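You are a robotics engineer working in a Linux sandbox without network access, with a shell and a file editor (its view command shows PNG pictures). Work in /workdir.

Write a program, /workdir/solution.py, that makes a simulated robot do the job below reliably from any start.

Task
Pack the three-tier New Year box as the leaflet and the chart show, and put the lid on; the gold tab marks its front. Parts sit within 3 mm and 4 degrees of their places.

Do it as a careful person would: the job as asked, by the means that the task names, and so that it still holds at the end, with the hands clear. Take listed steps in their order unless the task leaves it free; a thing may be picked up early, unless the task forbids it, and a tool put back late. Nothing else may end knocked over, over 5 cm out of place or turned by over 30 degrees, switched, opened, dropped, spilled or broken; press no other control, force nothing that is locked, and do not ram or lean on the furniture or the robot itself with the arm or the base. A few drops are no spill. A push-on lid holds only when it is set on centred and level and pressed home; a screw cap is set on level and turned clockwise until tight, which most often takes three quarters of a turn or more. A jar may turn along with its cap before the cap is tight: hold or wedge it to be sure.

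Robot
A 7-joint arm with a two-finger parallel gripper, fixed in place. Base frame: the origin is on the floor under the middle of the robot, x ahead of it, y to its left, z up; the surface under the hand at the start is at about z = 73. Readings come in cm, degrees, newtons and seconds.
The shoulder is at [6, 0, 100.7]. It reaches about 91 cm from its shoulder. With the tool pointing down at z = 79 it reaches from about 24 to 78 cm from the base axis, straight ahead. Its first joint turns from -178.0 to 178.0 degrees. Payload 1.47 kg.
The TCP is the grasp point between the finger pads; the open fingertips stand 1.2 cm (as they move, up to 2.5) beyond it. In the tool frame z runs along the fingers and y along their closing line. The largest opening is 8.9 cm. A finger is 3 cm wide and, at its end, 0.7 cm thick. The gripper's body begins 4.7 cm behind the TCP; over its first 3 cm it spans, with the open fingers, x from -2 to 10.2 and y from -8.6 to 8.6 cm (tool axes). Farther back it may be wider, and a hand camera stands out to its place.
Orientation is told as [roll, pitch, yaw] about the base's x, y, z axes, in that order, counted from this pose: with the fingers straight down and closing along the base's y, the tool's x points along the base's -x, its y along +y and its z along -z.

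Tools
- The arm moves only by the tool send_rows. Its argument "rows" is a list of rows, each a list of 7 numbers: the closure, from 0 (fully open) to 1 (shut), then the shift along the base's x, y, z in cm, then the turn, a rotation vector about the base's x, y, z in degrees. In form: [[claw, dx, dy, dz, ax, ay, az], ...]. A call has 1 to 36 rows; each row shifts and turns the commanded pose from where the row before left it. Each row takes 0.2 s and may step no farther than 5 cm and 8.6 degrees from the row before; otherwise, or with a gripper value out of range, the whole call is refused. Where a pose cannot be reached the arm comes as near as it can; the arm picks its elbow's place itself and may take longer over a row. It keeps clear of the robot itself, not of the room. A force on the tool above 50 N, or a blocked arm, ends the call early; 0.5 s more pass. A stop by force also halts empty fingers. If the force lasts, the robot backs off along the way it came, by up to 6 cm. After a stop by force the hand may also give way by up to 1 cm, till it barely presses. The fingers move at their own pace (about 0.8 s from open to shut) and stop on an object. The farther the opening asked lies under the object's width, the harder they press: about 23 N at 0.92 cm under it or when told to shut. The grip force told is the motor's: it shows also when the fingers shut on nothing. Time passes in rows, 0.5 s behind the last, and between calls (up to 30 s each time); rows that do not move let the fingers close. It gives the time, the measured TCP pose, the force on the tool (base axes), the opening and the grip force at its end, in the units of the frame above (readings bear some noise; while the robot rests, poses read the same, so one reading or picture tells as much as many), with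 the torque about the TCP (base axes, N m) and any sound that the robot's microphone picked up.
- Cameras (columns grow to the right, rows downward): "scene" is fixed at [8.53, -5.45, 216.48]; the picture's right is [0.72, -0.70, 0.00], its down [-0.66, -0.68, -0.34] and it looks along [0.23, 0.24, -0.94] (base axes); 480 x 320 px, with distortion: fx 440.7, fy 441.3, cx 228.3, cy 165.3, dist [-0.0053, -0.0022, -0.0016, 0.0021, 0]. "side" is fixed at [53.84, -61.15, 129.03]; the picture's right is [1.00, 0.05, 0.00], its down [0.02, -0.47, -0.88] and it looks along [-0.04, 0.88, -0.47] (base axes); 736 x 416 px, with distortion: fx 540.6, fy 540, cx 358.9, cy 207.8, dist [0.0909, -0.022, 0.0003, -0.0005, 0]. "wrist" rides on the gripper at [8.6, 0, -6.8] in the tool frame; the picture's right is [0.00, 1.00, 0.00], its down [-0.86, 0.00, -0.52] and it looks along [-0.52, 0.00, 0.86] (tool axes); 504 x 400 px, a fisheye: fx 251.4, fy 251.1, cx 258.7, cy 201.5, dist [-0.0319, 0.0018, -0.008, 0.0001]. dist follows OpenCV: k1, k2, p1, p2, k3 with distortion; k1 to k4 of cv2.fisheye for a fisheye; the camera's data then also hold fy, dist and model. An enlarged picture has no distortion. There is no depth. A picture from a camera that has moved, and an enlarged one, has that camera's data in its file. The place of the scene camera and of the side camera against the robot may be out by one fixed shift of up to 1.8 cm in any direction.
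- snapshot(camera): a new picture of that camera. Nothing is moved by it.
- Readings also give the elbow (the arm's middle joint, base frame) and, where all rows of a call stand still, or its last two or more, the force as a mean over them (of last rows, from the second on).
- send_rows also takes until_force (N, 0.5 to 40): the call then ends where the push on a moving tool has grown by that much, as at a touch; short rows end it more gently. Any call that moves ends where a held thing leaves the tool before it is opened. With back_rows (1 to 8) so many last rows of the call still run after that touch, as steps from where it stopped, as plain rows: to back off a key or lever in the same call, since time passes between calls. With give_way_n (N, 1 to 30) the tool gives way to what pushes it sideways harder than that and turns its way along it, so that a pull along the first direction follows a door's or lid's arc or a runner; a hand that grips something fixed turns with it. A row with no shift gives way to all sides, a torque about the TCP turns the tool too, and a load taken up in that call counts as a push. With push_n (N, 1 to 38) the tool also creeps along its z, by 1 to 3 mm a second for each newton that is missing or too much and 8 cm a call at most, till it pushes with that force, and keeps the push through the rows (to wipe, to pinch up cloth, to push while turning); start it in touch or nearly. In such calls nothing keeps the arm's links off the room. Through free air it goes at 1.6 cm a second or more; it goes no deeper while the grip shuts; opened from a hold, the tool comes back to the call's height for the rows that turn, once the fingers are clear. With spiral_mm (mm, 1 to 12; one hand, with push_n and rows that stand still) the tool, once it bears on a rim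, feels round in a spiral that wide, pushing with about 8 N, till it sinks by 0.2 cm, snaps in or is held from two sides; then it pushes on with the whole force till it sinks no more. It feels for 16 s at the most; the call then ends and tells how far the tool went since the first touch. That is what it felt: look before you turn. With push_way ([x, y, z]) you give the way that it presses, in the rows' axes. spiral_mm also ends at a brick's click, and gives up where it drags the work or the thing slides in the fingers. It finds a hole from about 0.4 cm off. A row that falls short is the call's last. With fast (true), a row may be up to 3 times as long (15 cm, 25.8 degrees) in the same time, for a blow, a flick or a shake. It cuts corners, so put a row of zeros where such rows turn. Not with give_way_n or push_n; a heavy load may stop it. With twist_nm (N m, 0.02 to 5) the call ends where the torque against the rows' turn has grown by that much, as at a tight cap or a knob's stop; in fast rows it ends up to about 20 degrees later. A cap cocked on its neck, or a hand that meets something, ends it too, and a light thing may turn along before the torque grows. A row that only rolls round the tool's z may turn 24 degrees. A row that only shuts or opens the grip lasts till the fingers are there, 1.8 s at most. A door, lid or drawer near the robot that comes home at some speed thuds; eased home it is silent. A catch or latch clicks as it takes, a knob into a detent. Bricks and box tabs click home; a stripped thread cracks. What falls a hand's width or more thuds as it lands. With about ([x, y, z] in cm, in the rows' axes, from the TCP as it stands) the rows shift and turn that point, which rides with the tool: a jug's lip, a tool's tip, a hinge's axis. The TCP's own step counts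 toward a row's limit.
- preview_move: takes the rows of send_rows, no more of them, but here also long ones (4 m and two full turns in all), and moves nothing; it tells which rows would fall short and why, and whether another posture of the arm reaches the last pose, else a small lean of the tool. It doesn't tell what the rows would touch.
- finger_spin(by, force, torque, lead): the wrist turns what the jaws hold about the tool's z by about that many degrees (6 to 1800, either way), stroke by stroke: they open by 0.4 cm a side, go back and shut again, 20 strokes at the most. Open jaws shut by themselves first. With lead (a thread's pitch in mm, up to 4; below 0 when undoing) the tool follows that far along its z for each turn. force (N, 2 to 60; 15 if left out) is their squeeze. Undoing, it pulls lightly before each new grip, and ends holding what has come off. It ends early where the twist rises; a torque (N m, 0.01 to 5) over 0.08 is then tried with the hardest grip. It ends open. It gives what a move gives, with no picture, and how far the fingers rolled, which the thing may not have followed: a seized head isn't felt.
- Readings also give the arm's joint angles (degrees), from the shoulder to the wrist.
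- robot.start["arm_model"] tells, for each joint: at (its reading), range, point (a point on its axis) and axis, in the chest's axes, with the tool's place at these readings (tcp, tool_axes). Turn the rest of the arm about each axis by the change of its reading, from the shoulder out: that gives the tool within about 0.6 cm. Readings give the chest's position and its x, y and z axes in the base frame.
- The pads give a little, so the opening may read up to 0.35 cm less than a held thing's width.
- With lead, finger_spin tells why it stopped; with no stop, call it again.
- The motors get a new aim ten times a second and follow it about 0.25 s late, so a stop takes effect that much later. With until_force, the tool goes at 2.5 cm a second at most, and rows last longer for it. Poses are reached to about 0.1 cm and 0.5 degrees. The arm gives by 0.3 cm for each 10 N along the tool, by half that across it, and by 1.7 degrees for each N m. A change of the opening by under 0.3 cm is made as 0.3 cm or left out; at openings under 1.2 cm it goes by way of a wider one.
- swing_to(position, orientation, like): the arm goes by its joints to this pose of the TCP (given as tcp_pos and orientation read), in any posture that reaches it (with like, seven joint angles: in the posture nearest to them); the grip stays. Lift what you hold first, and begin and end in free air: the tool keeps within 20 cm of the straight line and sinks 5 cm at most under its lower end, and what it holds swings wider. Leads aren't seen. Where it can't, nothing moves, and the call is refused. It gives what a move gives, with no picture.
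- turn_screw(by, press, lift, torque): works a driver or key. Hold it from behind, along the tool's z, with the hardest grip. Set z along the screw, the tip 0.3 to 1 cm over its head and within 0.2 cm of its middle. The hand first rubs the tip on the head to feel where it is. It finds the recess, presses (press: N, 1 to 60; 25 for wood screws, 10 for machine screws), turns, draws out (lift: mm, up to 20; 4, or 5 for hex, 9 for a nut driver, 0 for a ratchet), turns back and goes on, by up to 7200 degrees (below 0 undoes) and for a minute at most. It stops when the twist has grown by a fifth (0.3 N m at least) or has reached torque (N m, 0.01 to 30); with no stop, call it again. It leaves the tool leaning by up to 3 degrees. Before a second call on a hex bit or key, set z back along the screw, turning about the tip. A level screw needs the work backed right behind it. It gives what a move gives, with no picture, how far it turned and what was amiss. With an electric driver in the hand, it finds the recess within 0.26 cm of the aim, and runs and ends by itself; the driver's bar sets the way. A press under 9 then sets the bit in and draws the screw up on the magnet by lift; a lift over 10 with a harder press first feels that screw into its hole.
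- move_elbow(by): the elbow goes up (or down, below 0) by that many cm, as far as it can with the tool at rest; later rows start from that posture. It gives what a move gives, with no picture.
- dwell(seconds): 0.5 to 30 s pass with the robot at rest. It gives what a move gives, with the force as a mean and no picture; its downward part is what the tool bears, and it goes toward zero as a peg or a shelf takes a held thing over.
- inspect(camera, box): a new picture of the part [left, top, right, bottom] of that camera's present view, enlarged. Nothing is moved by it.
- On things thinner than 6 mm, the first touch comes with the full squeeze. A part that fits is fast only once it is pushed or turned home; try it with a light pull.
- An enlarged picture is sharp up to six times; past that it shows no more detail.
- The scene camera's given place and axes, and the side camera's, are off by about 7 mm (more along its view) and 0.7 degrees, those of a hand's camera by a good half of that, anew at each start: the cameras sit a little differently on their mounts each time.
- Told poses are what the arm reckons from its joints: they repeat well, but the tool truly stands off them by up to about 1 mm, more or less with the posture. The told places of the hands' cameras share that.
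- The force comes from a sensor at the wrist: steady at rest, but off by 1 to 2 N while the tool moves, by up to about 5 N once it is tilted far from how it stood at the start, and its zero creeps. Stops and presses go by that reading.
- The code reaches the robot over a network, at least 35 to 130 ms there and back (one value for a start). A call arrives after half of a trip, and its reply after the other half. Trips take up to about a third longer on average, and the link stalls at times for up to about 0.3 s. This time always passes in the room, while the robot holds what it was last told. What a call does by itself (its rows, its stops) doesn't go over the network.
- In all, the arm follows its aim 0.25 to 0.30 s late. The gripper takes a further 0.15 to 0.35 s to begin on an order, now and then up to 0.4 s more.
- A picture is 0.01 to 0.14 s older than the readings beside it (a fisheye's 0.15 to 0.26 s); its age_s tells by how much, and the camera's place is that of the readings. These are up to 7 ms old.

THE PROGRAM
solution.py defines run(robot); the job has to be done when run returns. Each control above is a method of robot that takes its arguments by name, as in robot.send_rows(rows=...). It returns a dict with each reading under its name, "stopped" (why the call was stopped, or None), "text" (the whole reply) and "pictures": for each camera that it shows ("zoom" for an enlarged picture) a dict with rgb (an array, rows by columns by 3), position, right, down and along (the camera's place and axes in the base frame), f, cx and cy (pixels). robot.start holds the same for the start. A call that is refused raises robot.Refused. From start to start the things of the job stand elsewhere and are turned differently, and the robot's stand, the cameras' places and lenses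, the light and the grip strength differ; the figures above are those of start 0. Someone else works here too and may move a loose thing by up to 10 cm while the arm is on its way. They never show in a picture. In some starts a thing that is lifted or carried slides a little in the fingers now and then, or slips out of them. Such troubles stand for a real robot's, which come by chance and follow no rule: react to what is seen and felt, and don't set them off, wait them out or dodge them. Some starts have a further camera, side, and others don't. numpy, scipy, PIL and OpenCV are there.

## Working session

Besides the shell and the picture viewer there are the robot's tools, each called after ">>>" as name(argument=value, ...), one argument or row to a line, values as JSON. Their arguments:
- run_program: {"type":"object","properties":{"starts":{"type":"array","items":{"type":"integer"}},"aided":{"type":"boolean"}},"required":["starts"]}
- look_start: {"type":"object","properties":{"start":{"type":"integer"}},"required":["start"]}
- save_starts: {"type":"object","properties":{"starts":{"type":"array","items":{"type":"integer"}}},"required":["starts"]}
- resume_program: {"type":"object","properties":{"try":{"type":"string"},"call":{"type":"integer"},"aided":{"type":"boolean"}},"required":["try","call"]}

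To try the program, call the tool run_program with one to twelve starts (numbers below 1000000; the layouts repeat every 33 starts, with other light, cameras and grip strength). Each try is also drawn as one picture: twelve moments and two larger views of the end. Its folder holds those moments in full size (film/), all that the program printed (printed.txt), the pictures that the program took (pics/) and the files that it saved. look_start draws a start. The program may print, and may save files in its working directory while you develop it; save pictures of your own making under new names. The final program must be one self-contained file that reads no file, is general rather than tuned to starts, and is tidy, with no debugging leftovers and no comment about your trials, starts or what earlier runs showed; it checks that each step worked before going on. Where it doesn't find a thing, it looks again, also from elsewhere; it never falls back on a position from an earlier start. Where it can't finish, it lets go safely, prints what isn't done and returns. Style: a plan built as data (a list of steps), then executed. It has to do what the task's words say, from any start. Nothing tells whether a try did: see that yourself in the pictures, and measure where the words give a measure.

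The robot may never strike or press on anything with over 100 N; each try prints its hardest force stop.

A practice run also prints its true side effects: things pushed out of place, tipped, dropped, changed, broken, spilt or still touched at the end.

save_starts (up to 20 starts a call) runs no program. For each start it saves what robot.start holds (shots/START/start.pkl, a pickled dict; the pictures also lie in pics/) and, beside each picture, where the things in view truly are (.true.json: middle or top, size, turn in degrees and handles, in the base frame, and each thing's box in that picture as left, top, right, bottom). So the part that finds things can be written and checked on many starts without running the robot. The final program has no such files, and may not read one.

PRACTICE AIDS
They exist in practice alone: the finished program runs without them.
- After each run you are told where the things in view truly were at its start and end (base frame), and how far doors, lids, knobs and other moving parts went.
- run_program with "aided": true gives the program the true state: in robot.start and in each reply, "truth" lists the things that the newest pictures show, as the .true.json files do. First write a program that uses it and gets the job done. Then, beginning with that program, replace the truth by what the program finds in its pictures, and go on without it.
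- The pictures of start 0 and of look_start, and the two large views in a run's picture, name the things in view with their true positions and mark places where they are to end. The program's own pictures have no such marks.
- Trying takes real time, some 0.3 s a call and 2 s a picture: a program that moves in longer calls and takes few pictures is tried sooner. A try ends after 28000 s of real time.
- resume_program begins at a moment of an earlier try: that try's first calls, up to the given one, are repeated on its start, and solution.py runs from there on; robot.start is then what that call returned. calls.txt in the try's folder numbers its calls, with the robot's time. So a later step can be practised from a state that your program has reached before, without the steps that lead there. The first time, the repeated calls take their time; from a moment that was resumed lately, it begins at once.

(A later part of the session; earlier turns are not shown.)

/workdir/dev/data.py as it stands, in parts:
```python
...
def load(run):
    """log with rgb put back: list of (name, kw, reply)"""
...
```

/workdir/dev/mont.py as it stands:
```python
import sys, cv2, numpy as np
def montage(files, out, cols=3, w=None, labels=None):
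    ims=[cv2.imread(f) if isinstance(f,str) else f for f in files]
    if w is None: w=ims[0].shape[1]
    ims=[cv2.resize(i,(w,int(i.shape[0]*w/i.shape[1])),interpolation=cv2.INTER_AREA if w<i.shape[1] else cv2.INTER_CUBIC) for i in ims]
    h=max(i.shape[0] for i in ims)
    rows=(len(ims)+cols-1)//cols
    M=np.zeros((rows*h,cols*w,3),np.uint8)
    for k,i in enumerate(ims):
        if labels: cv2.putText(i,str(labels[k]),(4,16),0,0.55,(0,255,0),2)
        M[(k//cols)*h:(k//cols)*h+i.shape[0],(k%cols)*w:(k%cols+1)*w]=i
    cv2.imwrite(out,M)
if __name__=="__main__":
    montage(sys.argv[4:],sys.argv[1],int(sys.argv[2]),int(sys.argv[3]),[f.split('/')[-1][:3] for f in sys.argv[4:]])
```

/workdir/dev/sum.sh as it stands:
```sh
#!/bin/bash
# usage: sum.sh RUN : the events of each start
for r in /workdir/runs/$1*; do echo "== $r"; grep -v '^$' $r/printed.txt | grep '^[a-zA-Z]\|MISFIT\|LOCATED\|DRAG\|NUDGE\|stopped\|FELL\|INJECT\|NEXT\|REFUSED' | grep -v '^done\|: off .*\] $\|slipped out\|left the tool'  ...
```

```bash
cd /workdir && dev/sum.sh 029 150; cat dev/slips.py; cd dev && python3 slips.py 2>&1 | tail -40
```

```text
== /workdir/runs/029_start66
   [121] NEXT taro: w 4.55 open 7.0 pick [81.65  6.77 77.49] up [ 0.34  0.   -0.94] -> place [62.51 12.   76.47] up [ 0.34  0.   -0.94] part up [0. 0.
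taro: the taro is not where it was
   [206] NEXT kelp roll: w 4.55 open 7.0 pick [79.57  0.32 77.18] up [ 0.08 -0.07 -0.99] -> place [62.51 12.   76.47] up [ 0.34  0.   -0.94] part up [
   [251] NEXT prawn tray: w 4.6 open 7.0 pick [65.18 -3.65 77.1 ] up [-0.11 -0.15 -0.98] -> place [64.25 17.25 76.18] up [ 0.  0. -1.] part up [0. 0. 
   [269] NEXT chestnut: w 4.55 open 7.0 pick [70.75 33.12 76.62] up [ 0.17  0.   -0.98] -> place [67.03  8.62 76.56] up [ 0.17  0.   -0.98] part up [0
   [287] NEXT salmon roe: w 4.55 open 7.0 pick [82.65 22.94 76.34] up [ 0.5   0.   -0.87] -> place [56.13 -0.14 76.33] up [ 0.5   0.   -0.87] part up 
real time 1154 s, cpu 66 s, 575 calls
== /workdir/runs/029_start67
   [204] NEXT salmon roe: w 4.55 open 7.0 pick [ 71.36 -29.11  76.5 ] up [ 0.17  0.   -0.98] -> place [ 48.53 -23.63  76.56] up [ 0.17  0.   -0.98] pa
salmon roe: the salmon roe is not where it was
prawn tray: off [0.06 0.46 0.06] turn [-0.  -0.   0.1] MISFIT
prawn tray: off [0.04 0.47 0.05] turn [-0.  -0.   0.1] MISFIT
real time 988 s, cpu 47 s, 499 calls
== /workdir/runs/029_start68
   [120] NEXT taro: w 4.55 open 7.0 pick [83.5  23.72 76.28] up [ 0.5   0.   -0.87] -> place [59.53 29.5  76.33] up [ 0.5   0.   -0.87] part up [0. 0.
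   [155] NEXT carrot: w 4.55 open 7.0 pick [62.51 45.16 76.64] up [ 0.17  0.   -0.98] -> place [60.13 29.28 76.56] up [ 0.17  0.   -0.98] part up [0. 
   [238] NEXT green bean: w 4.55 open 7.0 pick [83.97  1.58 76.45] up [ 0.34  0.   -0.94] -> place [59.82 29.25 76.47] up [ 0.34  0.   -0.94] part up 
   [256] NEXT egg roll: w 4.55 open 7.0 pick [50.94 26.46 77.68] up [ 0.  0. -1.] -> place [61.5   8.75 76.59] up [ 0.  0. -1.] part up [0. 0. 1.]
real time 1073 s, cpu 61 s, 543 calls
== /workdir/runs/029_start70
   [204] NEXT black bean: w 4.55 open 7.0 pick [51.05 -7.73 77.68] up [ 0.  0. -1.] -> place [ 49.25 -24.5   76.59] up [ 0.  0. -1.] part up [0. 0. 1.
   [222] NEXT chestnut: w 4.55 open 7.0 pick [69.7   4.53 76.7 ] up [ 0.  0. -1.] -> place [ 58.   -26.5   76.59] up [ 0.  0. -1.] part up [0. 0. 1.]
   [240] NEXT fish cake: w 4.55 open 7.0 pick [ 67.17 -11.05  77.03] up [-0.29 -0.02 -0.96] -> place [ 48.63 -32.03  76.56] up [ 0.17  0.   -0.98] par
real time 1065 s, cpu 56 s, 526 calls
== /workdir/runs/029_start71
   [161] NEXT lotus root: w 4.55 open 7.0 pick [ 38.27 -43.63  77.16] up [ 0.04  0.01 -1.  ] -> place [ 49.68 -27.25  76.47] up [-0.34  0.   -0.94] pa
   [225] NEXT salmon roe: w 4.55 open 7.0 pick [ 73.24 -45.04  76.35] up [ 0.5   0.   -0.87] -> place [ 48.63 -26.64  76.33] up [ 0.5   0.   -0.87] pa
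   [432] LOCATED short divider middle [40.39 22.87 74.73] up [ 0. -0.  1.] score 0.71 truth ([40.4, 22.8, 74.8], 180)
real time 1100 s, cpu 63 s, 535 calls
== /workdir/runs/029_start72
   [173] NEXT kelp roll: w 4.55 open 7.0 pick [83.81  7.09 76.43] up [ 0.34  0.   -0.94] -> place [55.76 12.25 76.47] up [ 0.34  0.   -0.94] part up [
   [218] NEXT black bean: w 4.55 open 7.0 pick [71.94 31.04 76.68] up [ 0.17  0.   -0.98] -> place [56.   12.25 76.56] up [ 0.17  0.   -0.98] part up 
   [236] NEXT chestnut: w 4.55 open 7.0 pick [50.41 46.29 76.65] up [ 0.  0. -1.] -> place [55.75 23.25 76.59] up [ 0.  0. -1.] part up [0. 0. 1.]
   [253] NEXT fish cake: w 4.55 open 7.0 pick [78.17 23.86 76.43] up [ 0.34  0.   -0.94] -> place [35.32 16.5  76.47] up [ 0.34  0.   -0.94] part up [
top tier: the top tier is not where it was
real time 1109 s, cpu 61 s, 555 calls
== /workdir/runs/029_start73
   [136] NEXT carrot: w 4.55 open 7.0 pick [ 61.91 -12.55  77.21] up [-0.2   0.02 -0.98] -> place [ 52.75 -10.    76.56] up [ 0.17  0.   -0.98] part u
   [221] NEXT prawn tray: w 4.6 open 7.0 pick [ 34.03 -30.29  76.91] up [ 0.01 -0.36 -0.93] -> place [ 49.25 -10.    76.18] up [ 0.  0. -1.] part up [
real time 1012 s, cpu 47 s, 510 calls
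== /workdir/runs/029_start74
   [122] NEXT taro: w 4.55 open 7.0 pick [88.44  4.72 76.19] up [ 0.5   0.   -0.87] -> place [58.78 10.25 76.33] up [ 0.5   0.   -0.87] part up [0. 0.
   [226] NEXT salmon roe: w 4.55 open 7.0 pick [83.13 -4.94 76.47] up [ 0.34  0.   -0.94] -> place [59.01 10.25 76.47] up [ 0.34  0.   -0.94] part up 
   [244] NEXT fish cake: w 4.55 open 7.0 pick [76.9  26.41 76.45] up [ 0.34  0.   -0.94] -> place [62.82 18.   76.47] up [ 0.34  0.   -0.94] part up [
egg roll: the egg roll is not where it was
real time 1093 s, cpu 57 s, 547 calls
== /workdir/runs/029_start75
   [207] NEXT prawn tray: w 4.6 open 7.0 pick [ 46.34 -47.28  76.67] up [ 0.   -0.23 -0.97] -> place [ 44.75 -24.5   76.18] up [ 0.  0. -1.] part up [
real time 1014 s, cpu 44 s, 496 calls
== /workdir/runs/029_start76
   [101] LOCATED first lower divider middle [13.13 64.01 76.64] up [ 0.08 -0.29  0.96] score 0.32 truth ([12.7, 64.1, 75.6], 0)
   [119] LOCATED first lower divider middle [12.8  64.   76.93] up [-0.17 -0.2   0.96] score 0.32 truth ([12.7, 64.1, 75.6], 0)
   [155] LOCATED first lower divider middle [15.62 52.56 79.77] up [-0.13 -0.23 -0.96] score 0.37 truth ([8.6, 59.6, 75.6], 0)
   [212] LOCATED first lower divider middle [39.52 78.65 74.55] up [-0.01 -0.33  0.95] score 0.45 truth ([12.7, 64.1, 75.6], 0)
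   [242] DRAG first lower divider None 0 s
   [341] NEXT kelp roll: w 4.55 open 7.0 pick [83.38  5.54 76.49] up [ 0.34  0.   -0.94] -> place [58.82 28.25 76.47] up [ 0.34  0.   -0.94] part up [
   [386] NEXT green bean: w 4.55 open 7.0 pick [72.7  33.17 76.66] up [ 0.17  0.   -0.98] -> place [59.03 28.38 76.56] up [ 0.17  0.   -0.98] part up 
   [454] NEXT black bean: w 4.55 open 7.0 pick [69.49 -2.77 77.15] up [-0.09 -0.04 -1.  ] -> place [66.5   5.75 76.56] up [ 0.17  0.   -0.98] part up 
   [566] DRAG third lower divider None 0 s
Stopped: there is no room to grip the third lower divider. Not done: top tier: divider from left to right; top tier: short divider in the front half; 
real time 1269 s, cpu 228 s, 569 calls
import sys,glob; from data import *
for run in sorted(sum((glob.glob(f'/workdir/runs/{b}*') for b in sys.argv[1:]),[])):
    try: L=pickle.load(open(f'{run}/log.pkl','rb'))
    except Exception: continue
    for k,(n,kw,r) in enumerate(L):
        s=r.get('stopped') or ''
        if 'left' in s or 'slip' in s or 'leaves' in s or 'lost' in s:
            j=k
            while j>0 and not (L[j][0]=='send_rows' and len(L[j][1]['rows'])==1 and L[j][2].get('grasp_force',0)>5): j-=1
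            g=L[j][2]
            print(run.split('/')[-1],k,'calls since grip',k-j,'gap',g['finger_gap'],'dt %.1f'%(r['time']-g['time']),'moved',np.round(np.subtract(r['tcp_pos'],g['tcp_pos']),1),s[:22],'of',len(kw['rows']))
```

```bash
cd /workdir && cat dev/off.py dev/data.py dev/t46.py dev/t46.sh; du -sh runs; df -h . | tail -1
```

```text
"""offline helpers: exec the sources, build Views from logs"""
import sys, glob, types
sys.path.insert(0, '/workdir/dev')
from data import *
from mont import montage
for f in sorted(glob.glob('/workdir/src/*.py')): exec(compile(open(f).read(), f, 'exec'))
class FakeRobot:
    def __init__(s, run, L):
        s.start = dict(L[0][2]); s.start['pictures'] = {k: dict(v, rgb=cv2.imread(f'{run}/pics/000_{k}.png')[..., ::-1].copy()) for k, v in s.start['pictures'].items()}
def views_of(run, which=None):
    L = load(run); out = []
    if 'wrist' in L[0][2]['pictures']:
        rb = FakeRobot(run, L); arm = Arm(rb); cam = Camera(rb, arm)
    else:
        S = pickle.load(open(sorted(glob.glob(run + '/state_*.pkl'))[0], 'rb')); arm = Arm(types.SimpleNamespace(start=L[0][2])); cam = types.SimpleNamespace(seat=S['seat'], error=S['error'])
    for k, (name, kw, r) in enumerate(L):
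        if 'tcp_pos' in r and name != 'start': arm.read(r)
        if name in ('snapshot', 'inspect') and 'pictures' in r and (which is None or k in which):
            v = View(with_rgb(list(r['pictures'].values())[0]), arm.pose, arm.gap, cam); v.call = k; out.append(v)
    return out, L
def bgr(a): return np.ascontiguousarray(np.clip(a, 0, 255).astype(np.uint8)[..., ::-1]) if a.ndim == 3 else cv2.cvtColor(np.clip(a, 0, 255).astype(np.uint8), cv2.COLOR_GRAY2BGR)
def tagged(s, batch='014'):
    """views of a collection run, with the camera calibrated"""
    run=f'/workdir/runs/{batch}_start{s}'; V,L=views_of(run); cam=V[0].camera
    for v in V: v.tag=L[v.call][2].get('tag'); v.truth=L[v.call][2].get('truth') or []
    C=[v for v in V if v.tag=='calib']; C=C[1:] if s==10 else C
    t=[x for x in C[-1].truth if 'footed' in x['name']][0]
    bot=Tier('b',frame(np.r_[t['centre'][:2],80]-toward(t['yaw']-90)*0.4,yaw=t['yaw']))
    f=f'{run}/calib.pkl'
    if os.path.exists(f): cam.error,bot.pose=pickle.load(open(f,'rb'))
    else: calibrate(cam,bot,C); pickle.dump((cam.error,bot.pose),open(f,'wb'))
    return V,L,bot
S12=[0,2,4,5,7,8,10,13,14,17,20,22]
import glob, pickle, cv2, numpy as np, json, os
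def load(run):
    """log with rgb put back: list of (name, kw, reply)"""
    L = pickle.load(open(f'{run}/log.pkl', 'rb'))
    files = sorted((f for f in glob.glob(f'{run}/pics/*.png') if not os.path.basename(f).startswith('000_')), key=lambda f: int(os.path.basename(f).split('_')[0]))
    k = 0
    for name, kw, r in L:
        if name in ('snapshot', 'inspect') and 'pictures' in r:
            for p in r['pictures'].values():
                p['file'] = files[k]; k += 1
    return L
def with_rgb(p):
    p = dict(p); p['rgb'] = cv2.imread(p['file'])[..., ::-1].copy(); return p
def survey_run(s): return glob.glob(f'/workdir/runs/01[12]_start{s}')[0]
def things(L):
    out = {}
    for name, kw, r in L:
        t = r.get('truth')
        if not t: continue
        for x in (t if isinstance(t, list) else t.get('things', [])):
            out[(x['name'], tuple(np.round(x['centre'], 0)))] = x
    return list(out.values())
"""offline: locate on the drop pictures, then again with the part masked (false score). t46.py KINDS half [code]"""
from t40 import *
import off
class H: pass
if len(sys.argv)>3: exec(sys.argv[3], off.__dict__)
D=[d for d in drops() if any(k in d['kind'] for k in sys.argv[1].split(','))]; D=D[int(sys.argv[2])::2]; out=[]
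for d in D:
    if d['run']=='37' and d['call']==147: continue
    t0=time.time(); sc=scene_of(d); h=H(); h.scene=sc; F=Finder(h); F.views_round=lambda *a: d["views"]; F.views=d["views"]; sc.packed=[sc.parts[n] for n in d['packed']]
    part=KIND[d['kind']](d['name']); part.stood=d['source']
    at=d['pose']; back=(d['source'][:3,3]-at[:3,3])*(1,1,0); mid=at[:3,3]+back*min(1,4/np.linalg.norm(back))
    score,P=F.locate(part,mid,12); t1=time.time()-t0
    v=d['views'][1]; im=bgr(v.rgb).copy(); c=part.hull(pose=P).mean(0)
    key='divider' if 'Div' in d['kind'] else 'tier' if d['kind']=='Tier' else d['name'].split()[0]
    t=min([x for x in d['truth'] if key in x['name']],key=lambda x:np.linalg.norm(x['centre']-c),default=None)
    false=None
    if not os.environ.get('NOFALSE'):
        F.views_round=lambda *a: [w.without(part.hull(0.8,P)) for w in d['views']]; false,Q=F.locate(part,mid,12)
        for q in v.project(carry(Q,part.shape().edges(carry(np.linalg.inv(Q),v.eye))[0].points)): cv2.circle(im,tuple(np.int32(q)),1,(0,0,255),-1)
    print(d['run'],d['call'],'%.0fs'%t1,'score %.2f'%score,'false',false and round(float(false),2),np.round(c,1),'tilt %.0f'%np.degrees(np.arccos(min(1,P[2,2]))),t and (np.round(c-t['centre'],1),t['tilt']),'in box' if sc.top_tier.distance_to(c)==0 else '',flush=True)
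    for q in v.project(carry(P,part.shape().edges(carry(np.linalg.inv(P),v.eye))[0].points)): cv2.circle(im,tuple(np.int32(q)),1,(0,255,0),-1)
    s=150 if 'Cup' in d['kind'] else 330
    im=cv2.resize(cv2.getRectSubPix(im,(s,s),tuple(map(float,v.project(c)))),(200,200)); cv2.putText(im,f"{d['run']}:{d['call']}",(2,12),0,0.45,(255,0,0),1); out.append(im)
pickle.dump(out,open(f'/tmp/t40_{sys.argv[2]}.pkl','wb'))
export OMP_NUM_THREADS=1 OPENBLAS_NUM_THREADS=1; (python3 t46.py $1 0 "$2" > /tmp/a.txt 2>&1 &  python3 t46.py $1 1 "$2" > /tmp/b.txt 2>&1; wait); cat /tmp/a.txt /tmp/b.txt
python3 -c "
import pickle,cv2,numpy as np
ims=pickle.load(open('/tmp/t40_0.pkl','rb'))+pickle.load(open('/tmp/t40_1.pkl','rb'))
while len(ims)%9: ims.append(ims[0]*0)
cv2.imwrite('/workdir/view/m.png',np.vstack([np.hstack(ims[i:i+9]) for i in range(0,len(ims),9)]))"
5.0G	runs
/dev/vda        252G  7.4G   74G  10% /
```

```bash
cd /workdir/dev && ls ../runs | sed 's/_.*//' | uniq -c | tr '\n' ' '; echo; python3 slips.py 015 016 017 019 020 021 029 030 2>&1 | grep -v injected | tail -50; cat t40.py
```

```text
      1 002       1 003       1 005       1 006       1 007       1 008       1 009       1 010      12 011      11 012       2 013      12 014       2 015      12 016      12 017       8 018       8 019       1 020       4 021       1 022       1 023       1 024       1 025       1 026       1 027       1 028      10 029       6 030 
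016_start14 204 calls since grip 2 gap 4.52 dt 3.8 moved [1.2 9.9 8.5] stopped in row 6: the  of 15
016_start14 403 calls since grip 2 gap 0.41 dt 6.8 moved [ 18.  -29.9  18.9] stopped in row 21: the of 27
016_start4 406 calls since grip 2 gap 0.39 dt 6.7 moved [ 15.3 -35.4  11.3] stopped in row 21: the of 21
017_start34 351 calls since grip 1 gap 4.6 dt 1.5 moved [-0.   0.1  3.9] stopped in row 6: the  of 7
017_start39 372 calls since grip 1 gap 4.55 dt 1.4 moved [-0.   0.   3.4] stopped in row 5: the  of 7
017_start4 185 calls since grip 2 gap 4.53 dt 4.0 moved [ 9.  10.7  9.5] stopped in row 8: the  of 19
017_start45 476 calls since grip 1 gap 4.6 dt 1.7 moved [-0.   0.   4.5] stopped in row 7: the  of 7
017_start48 195 calls since grip 2 gap 0.47 dt 3.6 moved [ 2.8 -5.4  9.5] stopped in row 6: the  of 13
017_start49 118 calls since grip 1 gap 4.6 dt 1.4 moved [-0.   0.   3.3] stopped in row 5: the  of 7
019_start33 590 calls since grip 2 gap 4.52 dt 3.8 moved [-0.2  0.9 13.1] stopped in row 5: the  of 16
019_start38 174 calls since grip 1 gap 4.64 dt 1.6 moved [-0.1 -0.1  4.5] stopped in row 6: the  of 7
019_start51 252 calls since grip 1 gap 0.48 dt 1.5 moved [-0.1  0.   4.1] stopped in row 6: the  of 7
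019_start52 223 calls since grip 1 gap 4.56 dt 2.3 moved [0.  0.  4.5] stopped in row 7: the  of 7
019_start52 281 calls since grip 1 gap 0.41 dt 1.7 moved [ 0.1 -0.   4.4] stopped in row 6: the  of 7
029_start71 416 calls since grip 2 gap 0.39 dt 4.8 moved [  9.2 -21.5  11.9] stopped in row 11: the of 19
029_start76 85 calls since grip 1 gap 0.41 dt 1.6 moved [0.  0.  4.4] stopped in row 6: the  of 7
030_start82 331 calls since grip 1 gap 0.53 dt 2.0 moved [ 0.  -0.   4.5] stopped in row 7: the  of 7
from drops import *
import time
cv2.setNumThreads(1)
KIND={k.__name__:k for k in (Tier,BottomTier,Lid,Rack,Tray,Cup,Divider,CrossDivider,ShortDivider)}
def scene_of(d):
    sc=Scene(); sc.parts={n:KIND[k](n,p) for n,(k,p) in d['parts'].items()}; return sc
ring=lambda r,z,step=15:[toward(a)*r+UP*z for a in range(0,360,step)]
def shape_of(d):
    if d['kind']=='Cup':
        food,wall=np.reshape(Cup.foods[d['name']],(2,3))
        spots=[(toward(a)*2.2+UP*z,toward(a)*0.5,wall) for z in (-0.4,-1.8) for a in range(0,360,45)]+[(p,-UP,wall) for p in ring(1.2,-2.6,90)]
        spots+=[(toward(a)*1.0+UP*0.5,UP+0.3*toward(a),food) for a in range(0,360,60)]
        return Shape(ring(2.3,0)+ring(2.3,-1.95)+ring(1.85,-2.65),spots,(1.0,0.35,0.45))
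    k=KIND[d['kind']]
    return Shape(corners(*k.blocks[0]),[((x*k.half,0,z),(0,s,0),(-0.1,-0.03,-0.06)) for x in (-0.9,-0.3,0.3,0.9) for z in (-0.6,-3) for s in (1,-1)],(1.3,0.14,0.25))
ST={'Cup':[(0,0,0),(90,0,0),(135,0,0),(180,0,0)],'Divider':[(0,0,0),(90,0,0),(90,0,0),(90,0,0)]}
def sample(w,kind,sc,middle,reach,n,random):
    st=turn(np.array(ST['Cup' if kind=='Cup' else 'Divider'],float))
    poses=np.tile(np.eye(4),(n,1,1))
    tilt=random.normal(0,18,(n,3))*(random.random((n,1))<0.6)
    poses[:,:3,:3]=turn(tilt)@turn(UP*random.uniform(0,360,(n,1)))@st[random.integers(len(st),size=n)]
    mid=w.points.mean(0); spots=middle+random.normal(0,reach/2,(n,3))
    top=np.max([np.where(p.distance_to(spots)<5,p.hull()[:,2].max(),TABLE+1) for p in sc.others(None)],axis=0)
    low=((w.points[::3]-mid)@poses[:,2,:3].T).min(0)
    spots[:,2]=TABLE+(top-TABLE)*random.uniform(-0.3,1,n).clip(0)-low
    poses[:,:3,3]=spots-poses[:,:3,:3]@mid
    return poses
if __name__=='__main__':
    D=[d for d in drops() if sys.argv[1] in d['kind']]; D=D[int(sys.argv[2])::2]; out=[]
    for d in D:
        if d['run']=='37' and d['call']==147: continue
        t0=time.time(); random=np.random.default_rng(1); sc=scene_of(d); w=shape_of(d); views=d['views']
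        at=d['pose']; back=(d['source'][:3,3]-at[:3,3])*(1,1,0); mid=at[:3,3]+back*min(1,4/np.linalg.norm(back))
        poses=sample(w,d['kind'],sc,mid,12,200000,random)
        for p in sc.others(None):
            if isinstance(p,Cup if d['kind']=='Cup' else Divider): views=[v.without(p.hull(0.1 if 'Div' in d['kind'] else -0.3)) for v in views]
        g,score=likeliest(w,views,poses,random)
        P,sup=fit(w,d['views'],g,(0.3,0.3,0.3,4,4,4),(0.15,0.1))
        key='divider' if 'Div' in d['kind'] else d['name'].split()[0]
        T=[x for x in d['truth'] if key in x['name']]
        c=lambda P: carry(P,KIND[d['kind']]('').hull(pose=frame()).mean(0))
        t=min(T,key=lambda x:np.linalg.norm(x['centre']-c(P)),default=None)
        print(d['run'],d['call'],'%.0fs'%(time.time()-t0),np.round(c(P),1),'tilt %.0f'%np.degrees(np.arccos(P[2,2])),'sup %.2f score %.2f'%(sup,score),t and (np.round(c(P)-t['centre'],1),t['tilt']),flush=True)
        v=d['views'][1]; im=bgr(v.rgb).copy()
        for q in v.project(carry(P,w.edges(carry(np.linalg.inv(P),v.eye))[0].points)): cv2.circle(im,tuple(np.int32(q)),1,(0,255,0),-1)
        s=150 if 'Cup' in d['kind'] else 320
        im=cv2.resize(cv2.getRectSubPix(im,(s,s),tuple(map(float,v.project(c(P))))),(200,200)); cv2.putText(im,f"{d['run']}:{d['call']}",(2,12),0,0.45,(255,0,0),1); out.append(im)
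    pickle.dump(out,open(f'/tmp/t40_{sys.argv[2]}.pkl','wb'))
```

```bash
cd /workdir && dev/sum.sh 030 175
```

```text
== /workdir/runs/030_start77
   [100] INJECT at row 0 hand [12.57, 61.88, 83.18]
   [108] FELL BACK first lower divider False
   [124] LOCATED first lower divider middle [11.21 62.48 76.75] up [ 0.01 -0.19  0.98] score 0.60 truth ([11.3, 62.7, 75.6], 9)
   [124] NEXT first lower divider: w 0.4 open 1.5 pick [ 7.29 64.64 79.71] up [-0.55  0.19 -0.81] -> place [62.49  6.88 77.76] up [-0.57  0.   -0.82] part up [0. 0. 1.]
   [149] LOCATED first lower divider middle [60.26 10.62 75.98] up [0. 0. 1.] score 0.36 truth ([60.2, 10.6, 75.8], 0)
   [161] LOCATED first lower divider middle [60.26 10.63 75.98] up [-0. -0.  1.] score 0.36 truth ([60.2, 10.6, 75.8], 0)
   [173] LOCATED first lower divider middle [65.64 23.61 73.69] up [-0.01 -0.97  0.23] score 0.37 truth ([60.2, 10.6, 75.8], 0)
   [191] LOCATED first lower divider middle [50.42 16.33 73.85] up [-0. -1. -0.] score 0.40 truth ([60.2, 10.6, 75.8], 0)
   [211] LOCATED first lower divider middle [65.49 -4.52 75.63] up [-0.04  0.28  0.96] score 0.35 truth ([60.2, 10.6, 75.8], 0)
   [251] LOCATED first lower divider middle [60.25 10.62 75.96] up [-0.  0.  1.] score 0.36 truth ([60.2, 10.6, 75.8], 0)
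   [265] LOCATED first lower divider middle [83.62 26.78 75.29] up [ 0.01  0.49 -0.87] score 0.49 truth ([60.2, 10.6, 75.8], 0)
   [277] LOCATED first lower divider middle [65.65 23.58 73.66] up [ 0.01 -0.98  0.19] score 0.35 truth ([60.2, 10.6, 75.8], 0)
   [289] LOCATED first lower divider middle [50.43 16.32 73.62] up [-0.01 -0.98 -0.19] score 0.40 truth ([60.2, 10.6, 75.8], 0)
   [301] LOCATED first lower divider middle [50.43 16.32 73.97] up [-0.01 -0.99  0.11] score 0.40 truth ([60.2, 10.6, 75.8], 0)
   [319] LOCATED first lower divider middle [65.47 -4.53 75.98] up [-0.08  0.29  0.95] score 0.36 truth ([60.2, 10.6, 75.8], 0)
   [319] DRAG first lower divider None 0 s
   [343] INJECT at row 13 hand [32.58, 44.81, 85.65]
   [351] FELL BACK first crossing divider False
   [365] LOCATED first crossing divider middle [31.89 45.88 79.08] up [ 0. -1. -0.] score 0.91 truth ([31.9, 45.9, 79.0], 90)
   [365] NEXT first crossing divider: w 3.6 open 5.0 pick [30.14 44.31 81.9 ] up [ 0.71 -0.   -0.71] -> place [43.18 37.01 84.83] up [-0.66  0.   -0.75] part up [-1.    0.07  
   [377] NEXT first crossing divider: w 0.4 open 3.0 pick [43.27 32.86 87.04] up [-0.7  -0.07 -0.71] -> place [53.5  18.25 77.7 ] up [ 0.71 -0.   -0.71] part up [0. 0. 1.]
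   [402] LOCATED first crossing divider middle [55.85 22.87 74.27] up [-0.01 -0.5   0.87] score 0.47 truth ([56.8, 21.5, 75.8], 180)
   [414] LOCATED first crossing divider middle [56.25 23.25 74.29] up [-0.03 -0.49  0.87] score 0.46 truth ([56.8, 21.5, 75.8], 180)
   [426] LOCATED first crossing divider middle [56.2  23.22 74.27] up [ 0.   -0.51  0.86] score 0.45 truth ([56.8, 21.5, 75.8], 180)
   [438] LOCATED first crossing divider middle [55.92 23.25 75.69] up [ 0.01 -0.25  0.97] score 0.43 truth ([56.8, 21.5, 75.8], 180)
   [450] LOCATED first crossing divider middle [50.45 16.3  73.88] up [-0.  1. -0.] score 0.39 truth ([56.8, 21.5, 75.8], 180)
   [462] LOCATED first crossing divider middle [55.93 22.89 74.56] up [-0.01 -0.52  0.85] score 0.46 truth ([56.8, 21.5, 75.8], 180)
   [474] LOCATED first crossing divider middle [55.69 22.72 74.41] up [ 0.01 -0.51  0.86] score 0.46 truth ([56.8, 21.5, 75.8], 180)
   [474] NEXT first crossing divider: w 0.4 open 3.0 pick [59.51 24.78 76.48] up [ 0.01 -0.5  -0.87] -> place [59.55 24.3  77.3 ] up [ 0.  0. -1.] part up [0. 0. 1.]
first crossing divider: the first crossing divider is not where it was
   [484] FELL BACK first crossing divider True
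   [531] INJECT at row 2 hand [20.09, 53.86, 83.36]
   [539] FELL BACK second lower divider False
   [555] LOCATED second lower divider middle [19.99 59.26 73.22] up [-0.  1.  0.] score 0.69 truth ([20.0, 59.3, 73.2], 90)
   [555] NEXT second lower divider: w 3.6 open 5.0 pick [20.85 57.68 75.61] up [-0. -0. -1.] -> place [63.1  20.56 75.59] up [ 0.  0. -1.] part up [0. 1. 0.]
   [581] LOCATED second lower divider middle [64.12 18.85 74.51] up [-0.    0.98 -0.19] score 0.53 truth ([64.1, 18.8, 74.2], 90)
   [593] LOCATED second lower divider middle [64.12 18.82 74.53] up [-0.    0.98 -0.18] score 0.52 truth ([64.1, 18.8, 74.2], 90)
   [605] LOCATED second lower divider middle [64.12 18.85 74.49] up [ 0.02  0.98 -0.21] score 0.42 truth ([64.1, 18.8, 74.2], 90)
   [617] LOCATED second lower divider middle [65.67 23.62 73.56] up [-0.    0.96 -0.27] score 0.39 truth ([64.1, 18.8, 74.2], 90)
   [629] LOCATED second lower divider middle [64.14 18.87 74.47] up [ 0.    0.98 -0.19] score 0.53 truth ([64.1, 18.8, 74.2], 90)
   [641] LOCATED second lower divider middle [64.13 18.85 74.61] up [ 0.    0.98 -0.21] score 0.54 truth ([64.1, 18.8, 74.2], 90)
   [655] LOCATED second lower divider middle [64.13 18.78 74.73] up [ 0.    0.97 -0.23] score 0.53 truth ([64.1, 18.8, 74.2], 90)
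   [655] NEXT second lower divider: w 3.6 open 5.0 pick [64.79 16.52 77.37] up [ 0.69  0.21 -0.69] -> place [43.18 37.   90.04] up [-0.65 -0.01 -0.76] part up [1.   0.08 0.01]
second lower divider: the fingers did not get hold of the second lower divider
   [664] FELL BACK second lower divider False
   [678] LOCATED second lower divider middle [64.3  18.96 74.69] up [ 0.    0.97 -0.23] score 0.53 truth ([64.2, 18.9, 74.2], 90)
   [690] LOCATED second lower divider middle [64.29 18.97 74.57] up [ 0.    0.98 -0.2 ] score 0.53 truth ([64.2, 18.9, 74.2], 90)
   [702] LOCATED second lower divider middle [64.27 18.95 74.77] up [ 0.    0.97 -0.22] score 0.47 truth ([64.2, 18.9, 74.2], 90)
   [714] LOCATED second lower divider middle [65.64 23.61 73.66] up [ 0.01  0.96 -0.27] score 0.40 truth ([64.2, 18.9, 74.2], 90)
   [726] LOCATED second lower divider middle [64.31 18.97 74.61] up [ 0.    0.98 -0.21] score 0.53 truth ([64.2, 18.9, 74.2], 90)
   [738] LOCATED second lower divider middle [64.31 18.99 74.54] up [ 0.01  0.98 -0.2 ] score 0.53 truth ([64.2, 18.9, 74.2], 90)
   [750] LOCATED second lower divider middle [64.3  18.95 74.68] up [ 0.    0.97 -0.23] score 0.52 truth ([64.2, 18.9, 74.2], 90)
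   [750] NEXT second lower divider: w 3.6 open 5.0 pick [65.02 16.67 77.35] up [ 0.69  0.2  -0.7 ] -> place [43.18 37.   90.04] up [-0.65 -0.01 -0.76] part up [1.   0.08 0.01]
second lower divider: the fingers did not get hold of the second lower divider
   [759] FELL BACK second lower divider False
   [773] LOCATED second lower divider middle [64.52 19.15 74.58] up [ 0.    0.97 -0.25] score 0.51 truth ([64.5, 19.1, 74.2], 90)
   [785] LOCATED second lower divider middle [68.21 20.89 73.77] up [ 0.    0.97 -0.23] score 0.39 truth ([64.5, 19.1, 74.2], 90)
   [797] LOCATED second lower divider middle [65.66 23.58 73.54] up [-0.    0.97 -0.24] score 0.41 truth ([64.5, 19.1, 74.2], 90)
   [809] LOCATED second lower divider middle [65.65 23.55 73.75] up [ 0.01  0.98 -0.22] score 0.42 truth ([64.5, 19.1, 74.2], 90)
   [821] LOCATED second lower divider middle [64.51 19.12 74.68] up [ 0.    0.98 -0.21] score 0.52 truth ([64.5, 19.1, 74.2], 90)
   [833] LOCATED second lower divider middle [64.53 19.13 74.75] up [ 0.    0.98 -0.21] score 0.52 truth ([64.5, 19.1, 74.2], 90)
   [845] LOCATED second lower divider middle [64.55 19.15 74.54] up [ 0.01  0.98 -0.19] score 0.53 truth ([64.5, 19.1, 74.2], 90)
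   [845] NEXT second lower divider: w 3.6 open 5.0 pick [65.35 16.89 77.32] up [ 0.69  0.19 -0.7 ] -> place [43.18 37.   90.04] up [-0.65 -0.01 -0.76] part up [1.   0.08 0.01]
second lower divider: the fingers did not get hold of the second lower divider
   [854] FELL BACK second lower divider False
   [868] LOCATED second lower divider middle [64.69 19.26 74.67] up [ 0.    0.98 -0.21] score 0.53 truth ([64.7, 19.3, 74.2], 90)
   [880] LOCATED second lower divider middle [67.61 21.44 75.24] up [0.2  0.97 0.1 ] score 0.42 truth ([64.7, 19.3, 74.2], 90)
   [892] LOCATED second lower divider middle [65.65 23.57 73.79] up [ 0.01  0.98 -0.21] score 0.44 truth ([64.7, 19.3, 74.2], 90)
   [904] LOCATED second lower divider middle [65.66 23.56 73.76] up [ 0.01  0.98 -0.19] score 0.44 truth ([64.7, 19.3, 74.2], 90)
   [916] LOCATED second lower divider middle [64.71 19.28 74.44] up [ 0.03  0.98 -0.17] score 0.52 truth ([64.7, 19.3, 74.2], 90)
   [928] LOCATED second lower divider middle [64.72 19.29 74.42] up [ 0.01  0.98 -0.18] score 0.53 truth ([64.7, 19.3, 74.2], 90)
   [940] LOCATED second lower divider middle [64.69 19.28 74.56] up [ 0.01  0.98 -0.22] score 0.52 truth ([64.7, 19.3, 74.2], 90)
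   [940] NEXT second lower divider: w 3.6 open 5.0 pick [65.59 17.06 77.21] up [ 0.69  0.18 -0.7 ] -> place [43.18 37.   90.04] up [-0.65 -0.01 -0.76] part up [1.   0.08 0.01]
second lower divider: the fingers did not get hold of the second lower divider
Stopped: the fingers did not get hold of the second lower divider. Not done: middle tier: divider from left to right; middle tier: divider from front to back; middle tier: che
real time 2531 s, cpu 884 s, 950 calls
== /workdir/runs/030_start78
   [84] INJECT at row 7 hand [45.6, 31.06, 84.74]
   [92] FELL BACK first lower divider False
   [106] LOCATED first lower divider middle [46.38 37.43 78.94] up [ 0.48 -0.04  0.88] score 0.57 truth ([46.4, 37.4, 78.9], 28)
   [106] NEXT first lower divider: w 0.4 open 3.0 pick [46.09 39.79 83.52] up [ 0.15  0.04 -0.99] -> place [ 57.52 -14.25  77.69] up [-0.34  0.   -0.94] part up [0. 0. 1.]
   [130] LOCATED first lower divider middle [ 53.35 -14.27  75.8 ] up [-0.  0.  1.] score 0.42 truth ([53.4, -14.3, 75.8], 0)
   [142] LOCATED first lower divider middle [ 63.12 -21.5   73.62] up [0.02 0.96 0.27] score 0.38 truth ([53.4, -14.3, 75.8], 0)
   [154] LOCATED first lower divider middle [ 53.31 -14.29  75.89] up [ 0. -0.  1.] score 0.45 truth ([53.4, -14.3, 75.8], 0)
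   [166] LOCATED first lower divider middle [ 51.73 -14.28  75.69] up [-0.  0.  1.] score 0.38 truth ([53.4, -14.3, 75.8], 0)
   [184] LOCATED first lower divider middle [ 53.32 -14.27  75.82] up [-0. -0.  1.] score 0.43 truth ([53.4, -14.3, 75.8], 0)
   [196] LOCATED first lower divider middle [ 53.96 -13.83  75.98] up [ 0.02 -0.25  0.97] score 0.33 truth ([53.4, -14.3, 75.8], 0)
   [255] INJECT at row 13 hand [42.23, 16.76, 91.12]
   [263] FELL BACK second lower divider False
   [277] LOCATED second lower divider middle [42.91 28.8  73.09] up [-0. -1. -0.] score 0.77 truth ([42.9, 28.8, 73.2], 90)
   [277] NEXT second lower divider: w 3.6 open 5.0 pick [42.94 31.16 75.91] up [ 0.71 -0.   -0.71] -> place [36.41  8.09 89.99] up [-0.65 -0.   -0.76] part up [-1.    0.08 -0.
   [289] NEXT second lower divider: w 0.4 open 3.0 pick [33.09  5.54 92.03] up [ 0.82  0.08 -0.56] -> place [ 57.72 -14.25  77.76] up [-0.57  0.   -0.82] part up [0. 0. 1.]
   [314] LOCATED second lower divider middle [ 53.23 -14.23  75.82] up [-0.  0.  1.] score 0.42 truth ([53.3, -14.2, 75.8], 0)
   [326] LOCATED second lower divider middle [ 63.15 -21.46  73.79] up [-0.03 -0.96  0.28] score 0.38 truth ([53.3, -14.2, 75.8], 0)
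   [338] LOCATED second lower divider middle [ 53.29 -14.23  75.72] up [-0.  0.  1.] score 0.44 truth ([53.3, -14.2, 75.8], 0)
   [350] LOCATED second lower divider middle [ 51.77 -14.22  75.77] up [-0.  0.  1.] score 0.38 truth ([53.3, -14.2, 75.8], 0)
   [368] LOCATED second lower divider middle [ 53.21 -14.22  75.8 ] up [-0.  0.  1.] score 0.41 truth ([53.3, -14.2, 75.8], 0)
   [437] INJECT at row 10 hand [42.27, 24.15, 96.37]
   [445] FELL BACK third lower divider False
   [459] LOCATED third lower divider middle [44.51 29.93 73.27] up [ 0.  1. -0.] score 0.83 truth ([44.6, 29.9, 73.2], 90)
   [459] NEXT third lower divider: w 3.6 open 5.0 pick [44.5  32.28 76.09] up [ 0.71 -0.   -0.71] -> place [36.49  8.18 95.19] up [-0.65 -0.01 -0.76] part up [-1.   -0.08  0.0
   [471] NEXT third lower divider: w 0.4 open 3.0 pick [33.96 11.38 97.47] up [-0.7   0.08 -0.71] -> place [ 48.66 -14.25  77.7 ] up [ 0.71 -0.   -0.71] part up [0. 0. 1.]
   [498] LOCATED third lower divider middle [ 53.19 -14.3   75.74] up [0. 0. 1.] score 0.40 truth ([53.3, -14.3, 75.8], 0)
   [510] LOCATED third lower divider middle [ 63.12 -21.53  73.91] up [ 0.02 -0.97 -0.25] score 0.39 truth ([53.3, -14.3, 75.8], 0)
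   [522] LOCATED third lower divider middle [ 53.33 -14.29  75.78] up [ 0. -0.  1.] score 0.42 truth ([53.3, -14.3, 75.8], 0)
   [534] LOCATED third lower divider middle [ 51.72 -14.27  75.8 ] up [0. 0. 1.] score 0.38 truth ([53.3, -14.3, 75.8], 0)
   [552] LOCATED third lower divider middle [ 51.81 -14.26  75.74] up [0. 0. 1.] score 0.36 truth ([53.3, -14.3, 75.8], 0)
   [590] INJECT at row 12 hand [36.66, 23.41, 96.17]
   [598] FELL BACK short divider False
   [612] LOCATED short divider middle [37.46 26.05 75.36] up [-0. -0.  1.] score 0.58 truth ([37.5, 26.1, 74.8], 180)
   [612] NEXT short divider: w 0.4 open 3.0 pick [35.55 27.14 77.85] up [ 0. -0. -1.] -> place [ 53.8 -14.5  77.3] up [ 0.  0. -1.] part up [0. 0. 1.]
   [637] LOCATED short divider middle [ 55.83 -14.56  75.53] up [-0.  0.  1.] score 0.41 truth ([56.0, -14.5, 75.8], 180)
   [649] LOCATED short divider middle [ 63.14 -18.58  73.63] up [0.02 0.96 0.27] score 0.34 truth ([56.0, -14.5, 75.8], 180)
   [661] LOCATED short divider middle [60.88 -3.81 73.67] up [ 0.13 -0.99 -0.  ] score 0.33 truth ([56.0, -14.5, 75.8], 180)
   [673] LOCATED short divider middle [ 55.84 -14.58  75.47] up [-0. -0.  1.] score 0.41 truth ([56.0, -14.5, 75.8], 180)
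   [697] LOCATED short divider middle [ 55.81 -14.58  75.46] up [0. 0. 1.] score 0.39 truth ([56.0, -14.5, 75.8], 180)
   [739] LOCATED short divider middle [ 55.86 -14.6   75.42] up [ 0. -0.  1.] score 0.41 truth ([56.0, -14.5, 75.8], 180)
   [763] LOCATED short divider middle [61.04 -3.79 73.39] up [-0.03 -0.96  0.27] score 0.32 truth ([56.0, -14.5, 75.8], 180)
   [775] LOCATED short divider middle [41.8  -6.03 74.  ] up [ 0.08 -1.    0.  ] score 0.35 truth ([56.0, -14.5, 75.8], 180)
   [793] LOCATED short divider middle [ 60.21 -37.61  73.86] up [-0.05  0.    1.  ] score 0.42 truth ([56.0, -14.5, 75.8], 180)
   [805] LOCATED short divider middle [ 63.17 -19.44  73.52] up [-0.    0.96  0.29] score 0.32 truth ([56.0, -14.5, 75.8], 180)
   [843] LOCATED short divider middle [ 55.86 -14.57  75.54] up [-0. -0.  1.] score 0.42 truth ([56.0, -14.5, 75.8], 180)
Stopped: DEV CAP on searches. Not done: top tier: short divider in the front half; top tier: check
real time 2151 s, cpu 647 s, 846 calls
== /workdir/runs/030_start79
   [87] INJECT at row 18 hand [40.14, 43.6, 85.77]
   [95] FELL BACK first lower divider False
   [109] LOCATED first lower divider middle [39.29 44.99 81.46] up [ 0.   -0.3   0.95] score 0.42 truth ([36.0, 46.4, 73.9], 68)
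   [121] LOCATED first lower divider middle [50.95 45.09 79.02] up [-0.   -0.28  0.96] score 0.37 truth ([36.0, 46.4, 73.9], 68)
   [133] LOCATED first lower divider middle [51.94 62.23 75.38] up [-0.07 -0.3   0.95] score 0.59 truth ([36.0, 46.4, 73.9], 68)
   [133] NEXT first lower divider: w 0.4 open 3.0 pick [52.67 60.24 78.26] up [ 0.26  0.3  -0.92] -> place [54.51 24.51 77.69] up [ 0.34 -0.   -0.94] part up [0. 0. 1.]
first lower divider: the fingers did not get hold of the first lower divider
   [140] FELL BACK first lower divider False
   [154] LOCATED first lower divider middle [51.76 62.16 75.95] up [ 0.15 -0.29  0.95] score 0.58 truth ([36.0, 46.4, 73.9], 68)
   [154] NEXT first lower divider: w 0.4 open 3.0 pick [52.89 60.19 78.03] up [ 0.15  0.29 -0.95] -> place [54.73 24.73 77.3 ] up [ 0.  0. -1.] part up [0. 0. 1.]
first lower divider: the fingers did not get hold of the first lower divider
   [161] FELL BACK first lower divider False
   [175] LOCATED first lower divider middle [51.58 62.71 75.24] up [-0.06  0.31 -0.95] score 0.57 truth ([36.0, 46.4, 73.9], 68)
   [175] NEXT first lower divider: w 0.4 open 3.0 pick [52.44 60.54 78.18] up [-0.5  -0.31 -0.81] -> place [35.44 39.52 84.59] up [ 0.82  0.07 -0.57] part up [-1.   -0.07  0. 
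first lower divider: the fingers did not get hold of the first lower divider
   [182] FELL BACK first lower divider False
   [196] LOCATED first lower divider middle [51.89 62.3  75.94] up [ 0.16  0.29 -0.94] score 0.59 truth ([36.0, 46.4, 73.9], 68)
first lower divider: there is no spare place for the first lower divider
first lower divider: there is no spare place for the first lower divider
first lower divider: there is no spare place for the first lower divider
first lower divider: there is no spare place for the first lower divider
Stopped: there is no spare place for the first lower divider. Not done: bottom tier: divider from left to right; bottom tier: divider from front to back; bottom tier: check; m
real time 458 s, cpu 130 s, 205 calls
== /workdir/runs/030_start80
   [86] INJECT at row 13 hand [49.49, 11.95, 85.85]
   [94] FELL BACK first lower divider False
   [108] LOCATED first lower divider middle [51.92 13.88 77.88] up [ 0.47 -0.88  0.08] score 0.68 truth ([52.0, 13.8, 77.7], 86)
   [108] NEXT first lower divider: w 3.6 open 5.0 pick [49.37 13.94 82.48] up [ 0.12  0.08 -0.99] -> place [47.6  -0.53 86.88] up [-0.78  0.   -0.63] part up [-1.    0.07  0. 
   [120] NEXT first lower divider: w 0.4 open 3.0 pick [44.62 -3.32 87.14] up [-0.71 -0.07 -0.71] -> place [ 42.31 -29.06  77.7 ] up [ 0.71 -0.   -0.71] part up [0. 0. 1.]
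   [145] LOCATED first lower divider middle [ 43.57 -33.59  75.78] up [-0. -0.  1.] score 0.37 truth ([43.5, -33.6, 75.8], 0)
   [157] LOCATED first lower divider middle [ 43.66 -33.65  75.82] up [0. 0. 1.] score 0.35 truth ([43.5, -33.6, 75.8], 0)
   [169] LOCATED first lower divider middle [ 52.29 -15.07  73.3 ] up [-0.08  1.    0.  ] score 0.36 truth ([43.5, -33.6, 75.8], 0)
   [187] LOCATED first lower divider middle [ 43.6  -33.6   75.91] up [-0. -0.  1.] score 0.37 truth ([43.5, -33.6, 75.8], 0)
   [243] LOCATED first lower divider middle [ 43.45 -33.66  75.07] up [-0.  0.  1.] score 0.34 truth ([43.5, -33.6, 75.8], 0)
   [257] LOCATED first lower divider middle [ 43.59 -33.58  75.83] up [-0. -0.  1.] score 0.37 truth ([43.5, -33.6, 75.8], 0)
   [269] LOCATED first lower divider middle [ 52.57 -15.17  73.85] up [-0.06  0.96  0.26] score 0.34 truth ([43.5, -33.6, 75.8], 0)
   [335] LOCATED first lower divider middle [ 43.45 -33.64  75.07] up [-0. -0.  1.] score 0.37 truth ([43.5, -33.6, 75.8], 0)
Stopped: DEV CAP on searches. Not done: bottom tier: divider from left to right; bottom tier: divider from front to back; bottom tier: check; middle tier on; middle tier: divi
real time 806 s, cpu 253 s, 338 calls
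== /workdir/runs/030_start81
Stopped: the bottom tier with its gold tab was not found. Not done: find the parts; bottom tier: divider from left to right; bottom tier: divider from front to back; bottom ti
real time 224 s, cpu 13 s, 197 calls
== /workdir/runs/030_start82
   [82] INJECT at row 12 hand [41.94, 43.42, 85.71]
   [90] FELL BACK first lower divider False
   [104] LOCATED first lower divider middle [39.21 48.3  79.5 ] up [-0.11  0.98  0.19] score 0.86 truth ([39.3, 48.2, 79.5], 79)
   [104] NEXT first lower divider: w 3.6 open 5.0 pick [37.23 44.47 82.63] up [ 0.73  0.19 -0.65] -> place [46.19 35.35 87.06] up [-0.52  0.   -0.86] part up [ 1.   -0.07  0. 
   [117] NEXT first lower divider: w 0.4 open 3.0 pick [46.21 31.55 87.07] up [-0.7  -0.07 -0.71] -> place [49.25 21.75 77.7 ] up [ 0.71 -0.   -0.71] part up [0. 0. 1.]
first lower divider: the first lower divider is not where it was
   [121] FELL BACK first lower divider False
   [137] LOCATED first lower divider middle [44.32 33.58 82.61] up [ 0.99 -0.14  0.01] score 0.42 truth ([44.4, 33.6, 82.3], 90)
   [149] LOCATED first lower divider middle [53.79 32.5  73.75] up [ 0.   -0.88 -0.48] score 0.52 truth ([44.4, 33.6, 82.3], 90)
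   [161] LOCATED first lower divider middle [53.72 32.45 73.93] up [-0.01 -0.89 -0.45] score 0.53 truth ([44.4, 33.6, 82.3], 90)
   [173] LOCATED first lower divider middle [44.34 33.61 82.5 ] up [ 0.99 -0.14  0.01] score 0.44 truth ([44.4, 33.6, 82.3], 90)
   [185] LOCATED first lower divider middle [44.35 33.54 82.59] up [ 0.99 -0.14  0.01] score 0.44 truth ([44.4, 33.6, 82.3], 90)
   [197] LOCATED first lower divider middle [44.17 33.6  83.64] up [ 0.99 -0.14 -0.02] score 0.45 truth ([44.4, 33.6, 82.3], 90)
   [209] LOCATED first lower divider middle [44.32 33.6  82.53] up [ 0.99 -0.14  0.  ] score 0.45 truth ([44.4, 33.6, 82.3], 90)
   [209] DRAG first lower divider None 2 s
middle tier: the middle tier does not go in
middle tier: the middle tier does not go in
middle tier: the middle tier does not go in
middle tier: the middle tier does not go in
Stopped: the middle tier does not go in. Not done: middle tier on; middle tier: divider from left to right; middle tier: divider from front to back; middle tier: check; top ti
real time 1126 s, cpu 169 s, 581 calls
```

```bash
cd /workdir && cat dev/drops.py; grep -v '^$' runs/030_start79/printed.txt | sed -n '/INJECT/,/NEXT/p' | cut -c1-160; ls runs/030_start79 | head -30; cd dev; python3 -c "
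from data import *
L=load('/workdir/runs/030_start79'); print(L[109][2]['truth'][:3])"
```

```text
from off import *
def drops(batch='018'):
    out=[]
    for run in sorted(glob.glob(f'/workdir/runs/{batch}*')):
        L=pickle.load(open(f'{run}/log.pkl','rb'))
        ks=[k for k,e in enumerate(L) if 'drop' in e[2]]
        want={}
        for k in ks: want[k]=[j for j in range(k+1,min(k+14,len(L))) if L[j][0]=='inspect'][:3]
        V,L=views_of(run,set(sum(want.values(),[]))); V={v.call:v for v in V}
        err=[e[2]['camera_error'] for e in L if 'camera_error' in e[2]][-1]
        for k in ks:
            vs=[V[j] for j in want[k]]
            if len(vs)<3: continue
            vs[0].camera.error=err
            out.append(dict(L[k][2]['drop'],run=run.split('_start')[1],call=k,views=vs,truth=L[want[k][-1]][2].get('truth') or []))
    return out
if __name__=='__main__':
    D=drops(); print(len(D)); 
    import collections; print(collections.Counter(d['kind'] for d in D))
    sel=[d for d in D if 'Divider' in d['kind']]
    def sheet(sel,name,cols=6,w=300):
        ims=[]
        for d in sel:
            v=d['views'][1]; im=cv2.resize(bgr(v.rgb),(w,w),interpolation=cv2.INTER_AREA); cv2.putText(im,f"{d['run']}:{d['call']}",(4,14),0,0.5,(255,0,0),1); ims.append(im)
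        while len(ims)%cols: ims.append(ims[0]*0)
        cv2.imwrite(name,np.vstack([np.hstack(ims[i:i+cols]) for i in range(0,len(ims),cols)]))
    print(sel[0]['views'][0].rgb.shape)
    sheet(sel,'/workdir/view/m.png',5,340); sheet([d for d in D if 'Divider' not in d['kind']],'/workdir/view/m2.png',7,260)
   [87] INJECT at row 18 hand [40.14, 43.6, 85.77]
first lower divider: the first lower divider slipped out of the fingers
   [89] STATE step bottom tier: divider from left to right
   [95] FELL BACK first lower divider False
   [103] likeliest 206000: at [39.12 45.95 83.47] up [0.06 0.33 0.94] score 0.36
   [109] likeliest 27500: at [38.86 45.3  83.1 ] up [0.01 0.32 0.95] score 0.42
   [109] LOCATED first lower divider middle [39.29 44.99 81.46] up [ 0.   -0.3   0.95] score 0.42 truth ([36.0, 46.4, 73.9], 68)
   [115] likeliest 172000: at [51.69 43.98 80.39] up [ 0.02 -0.33  0.94] score 0.39
   [121] likeliest 27500: at [50.65 44.72 80.56] up [ 0.04 -0.28  0.96] score 0.37
   [121] LOCATED first lower divider middle [50.95 45.09 79.02] up [-0.   -0.28  0.96] score 0.37 truth ([36.0, 46.4, 73.9], 68)
   [127] likeliest 172000: at [51.9  61.66 76.78] up [-0.02 -0.33  0.94] score 0.44
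   [133] likeliest 27500: at [51.42 62.06 76.94] up [-0.09 -0.29  0.95] score 0.59
   [133] LOCATED first lower divider middle [51.94 62.23 75.38] up [-0.07 -0.3   0.95] score 0.59 truth ([36.0, 46.4, 73.9], 68)
   [133] NEXT first lower divider of 72 ways: width 0.4 open 3.0 pick [52.67 60.24 78.26] up [ 0.26  0.3  -0.92] -> place [54.51 24.51 77.69] up [ 0.34 -0.   -0
calls.txt
film
film.png
log.pkl
pics
printed.txt
solution.py
state_140.pkl
state_161.pkl
state_182.pkl
state_81.pkl
state_89.pkl
views_1.pkl
[{'name': 'footed bottom tier', 'centre': [45.0, 39.4, 76.5], 'size': [17.6, 18.4, 7.0], 'yaw': -42.0, 'tilt': 0, 'foot_top_z': [73.0, 80.0]}, {'name': 'lacquer tier', 'centre': [20.5, 46.3, 75.9], 'size': [15.6, 15.6, 5.8], 'yaw': -38.0, 'tilt': 0, 'foot_top_z': [73.0, 78.8]}, {'name': 'lacquer tier', 'centre': [35.8, 58.8, 75.9], 'size': [15.6, 15.6, 5.8], 'yaw': -48.0, 'tilt': 0, 'foot_top_z': [73.0, 78.8]}]
```

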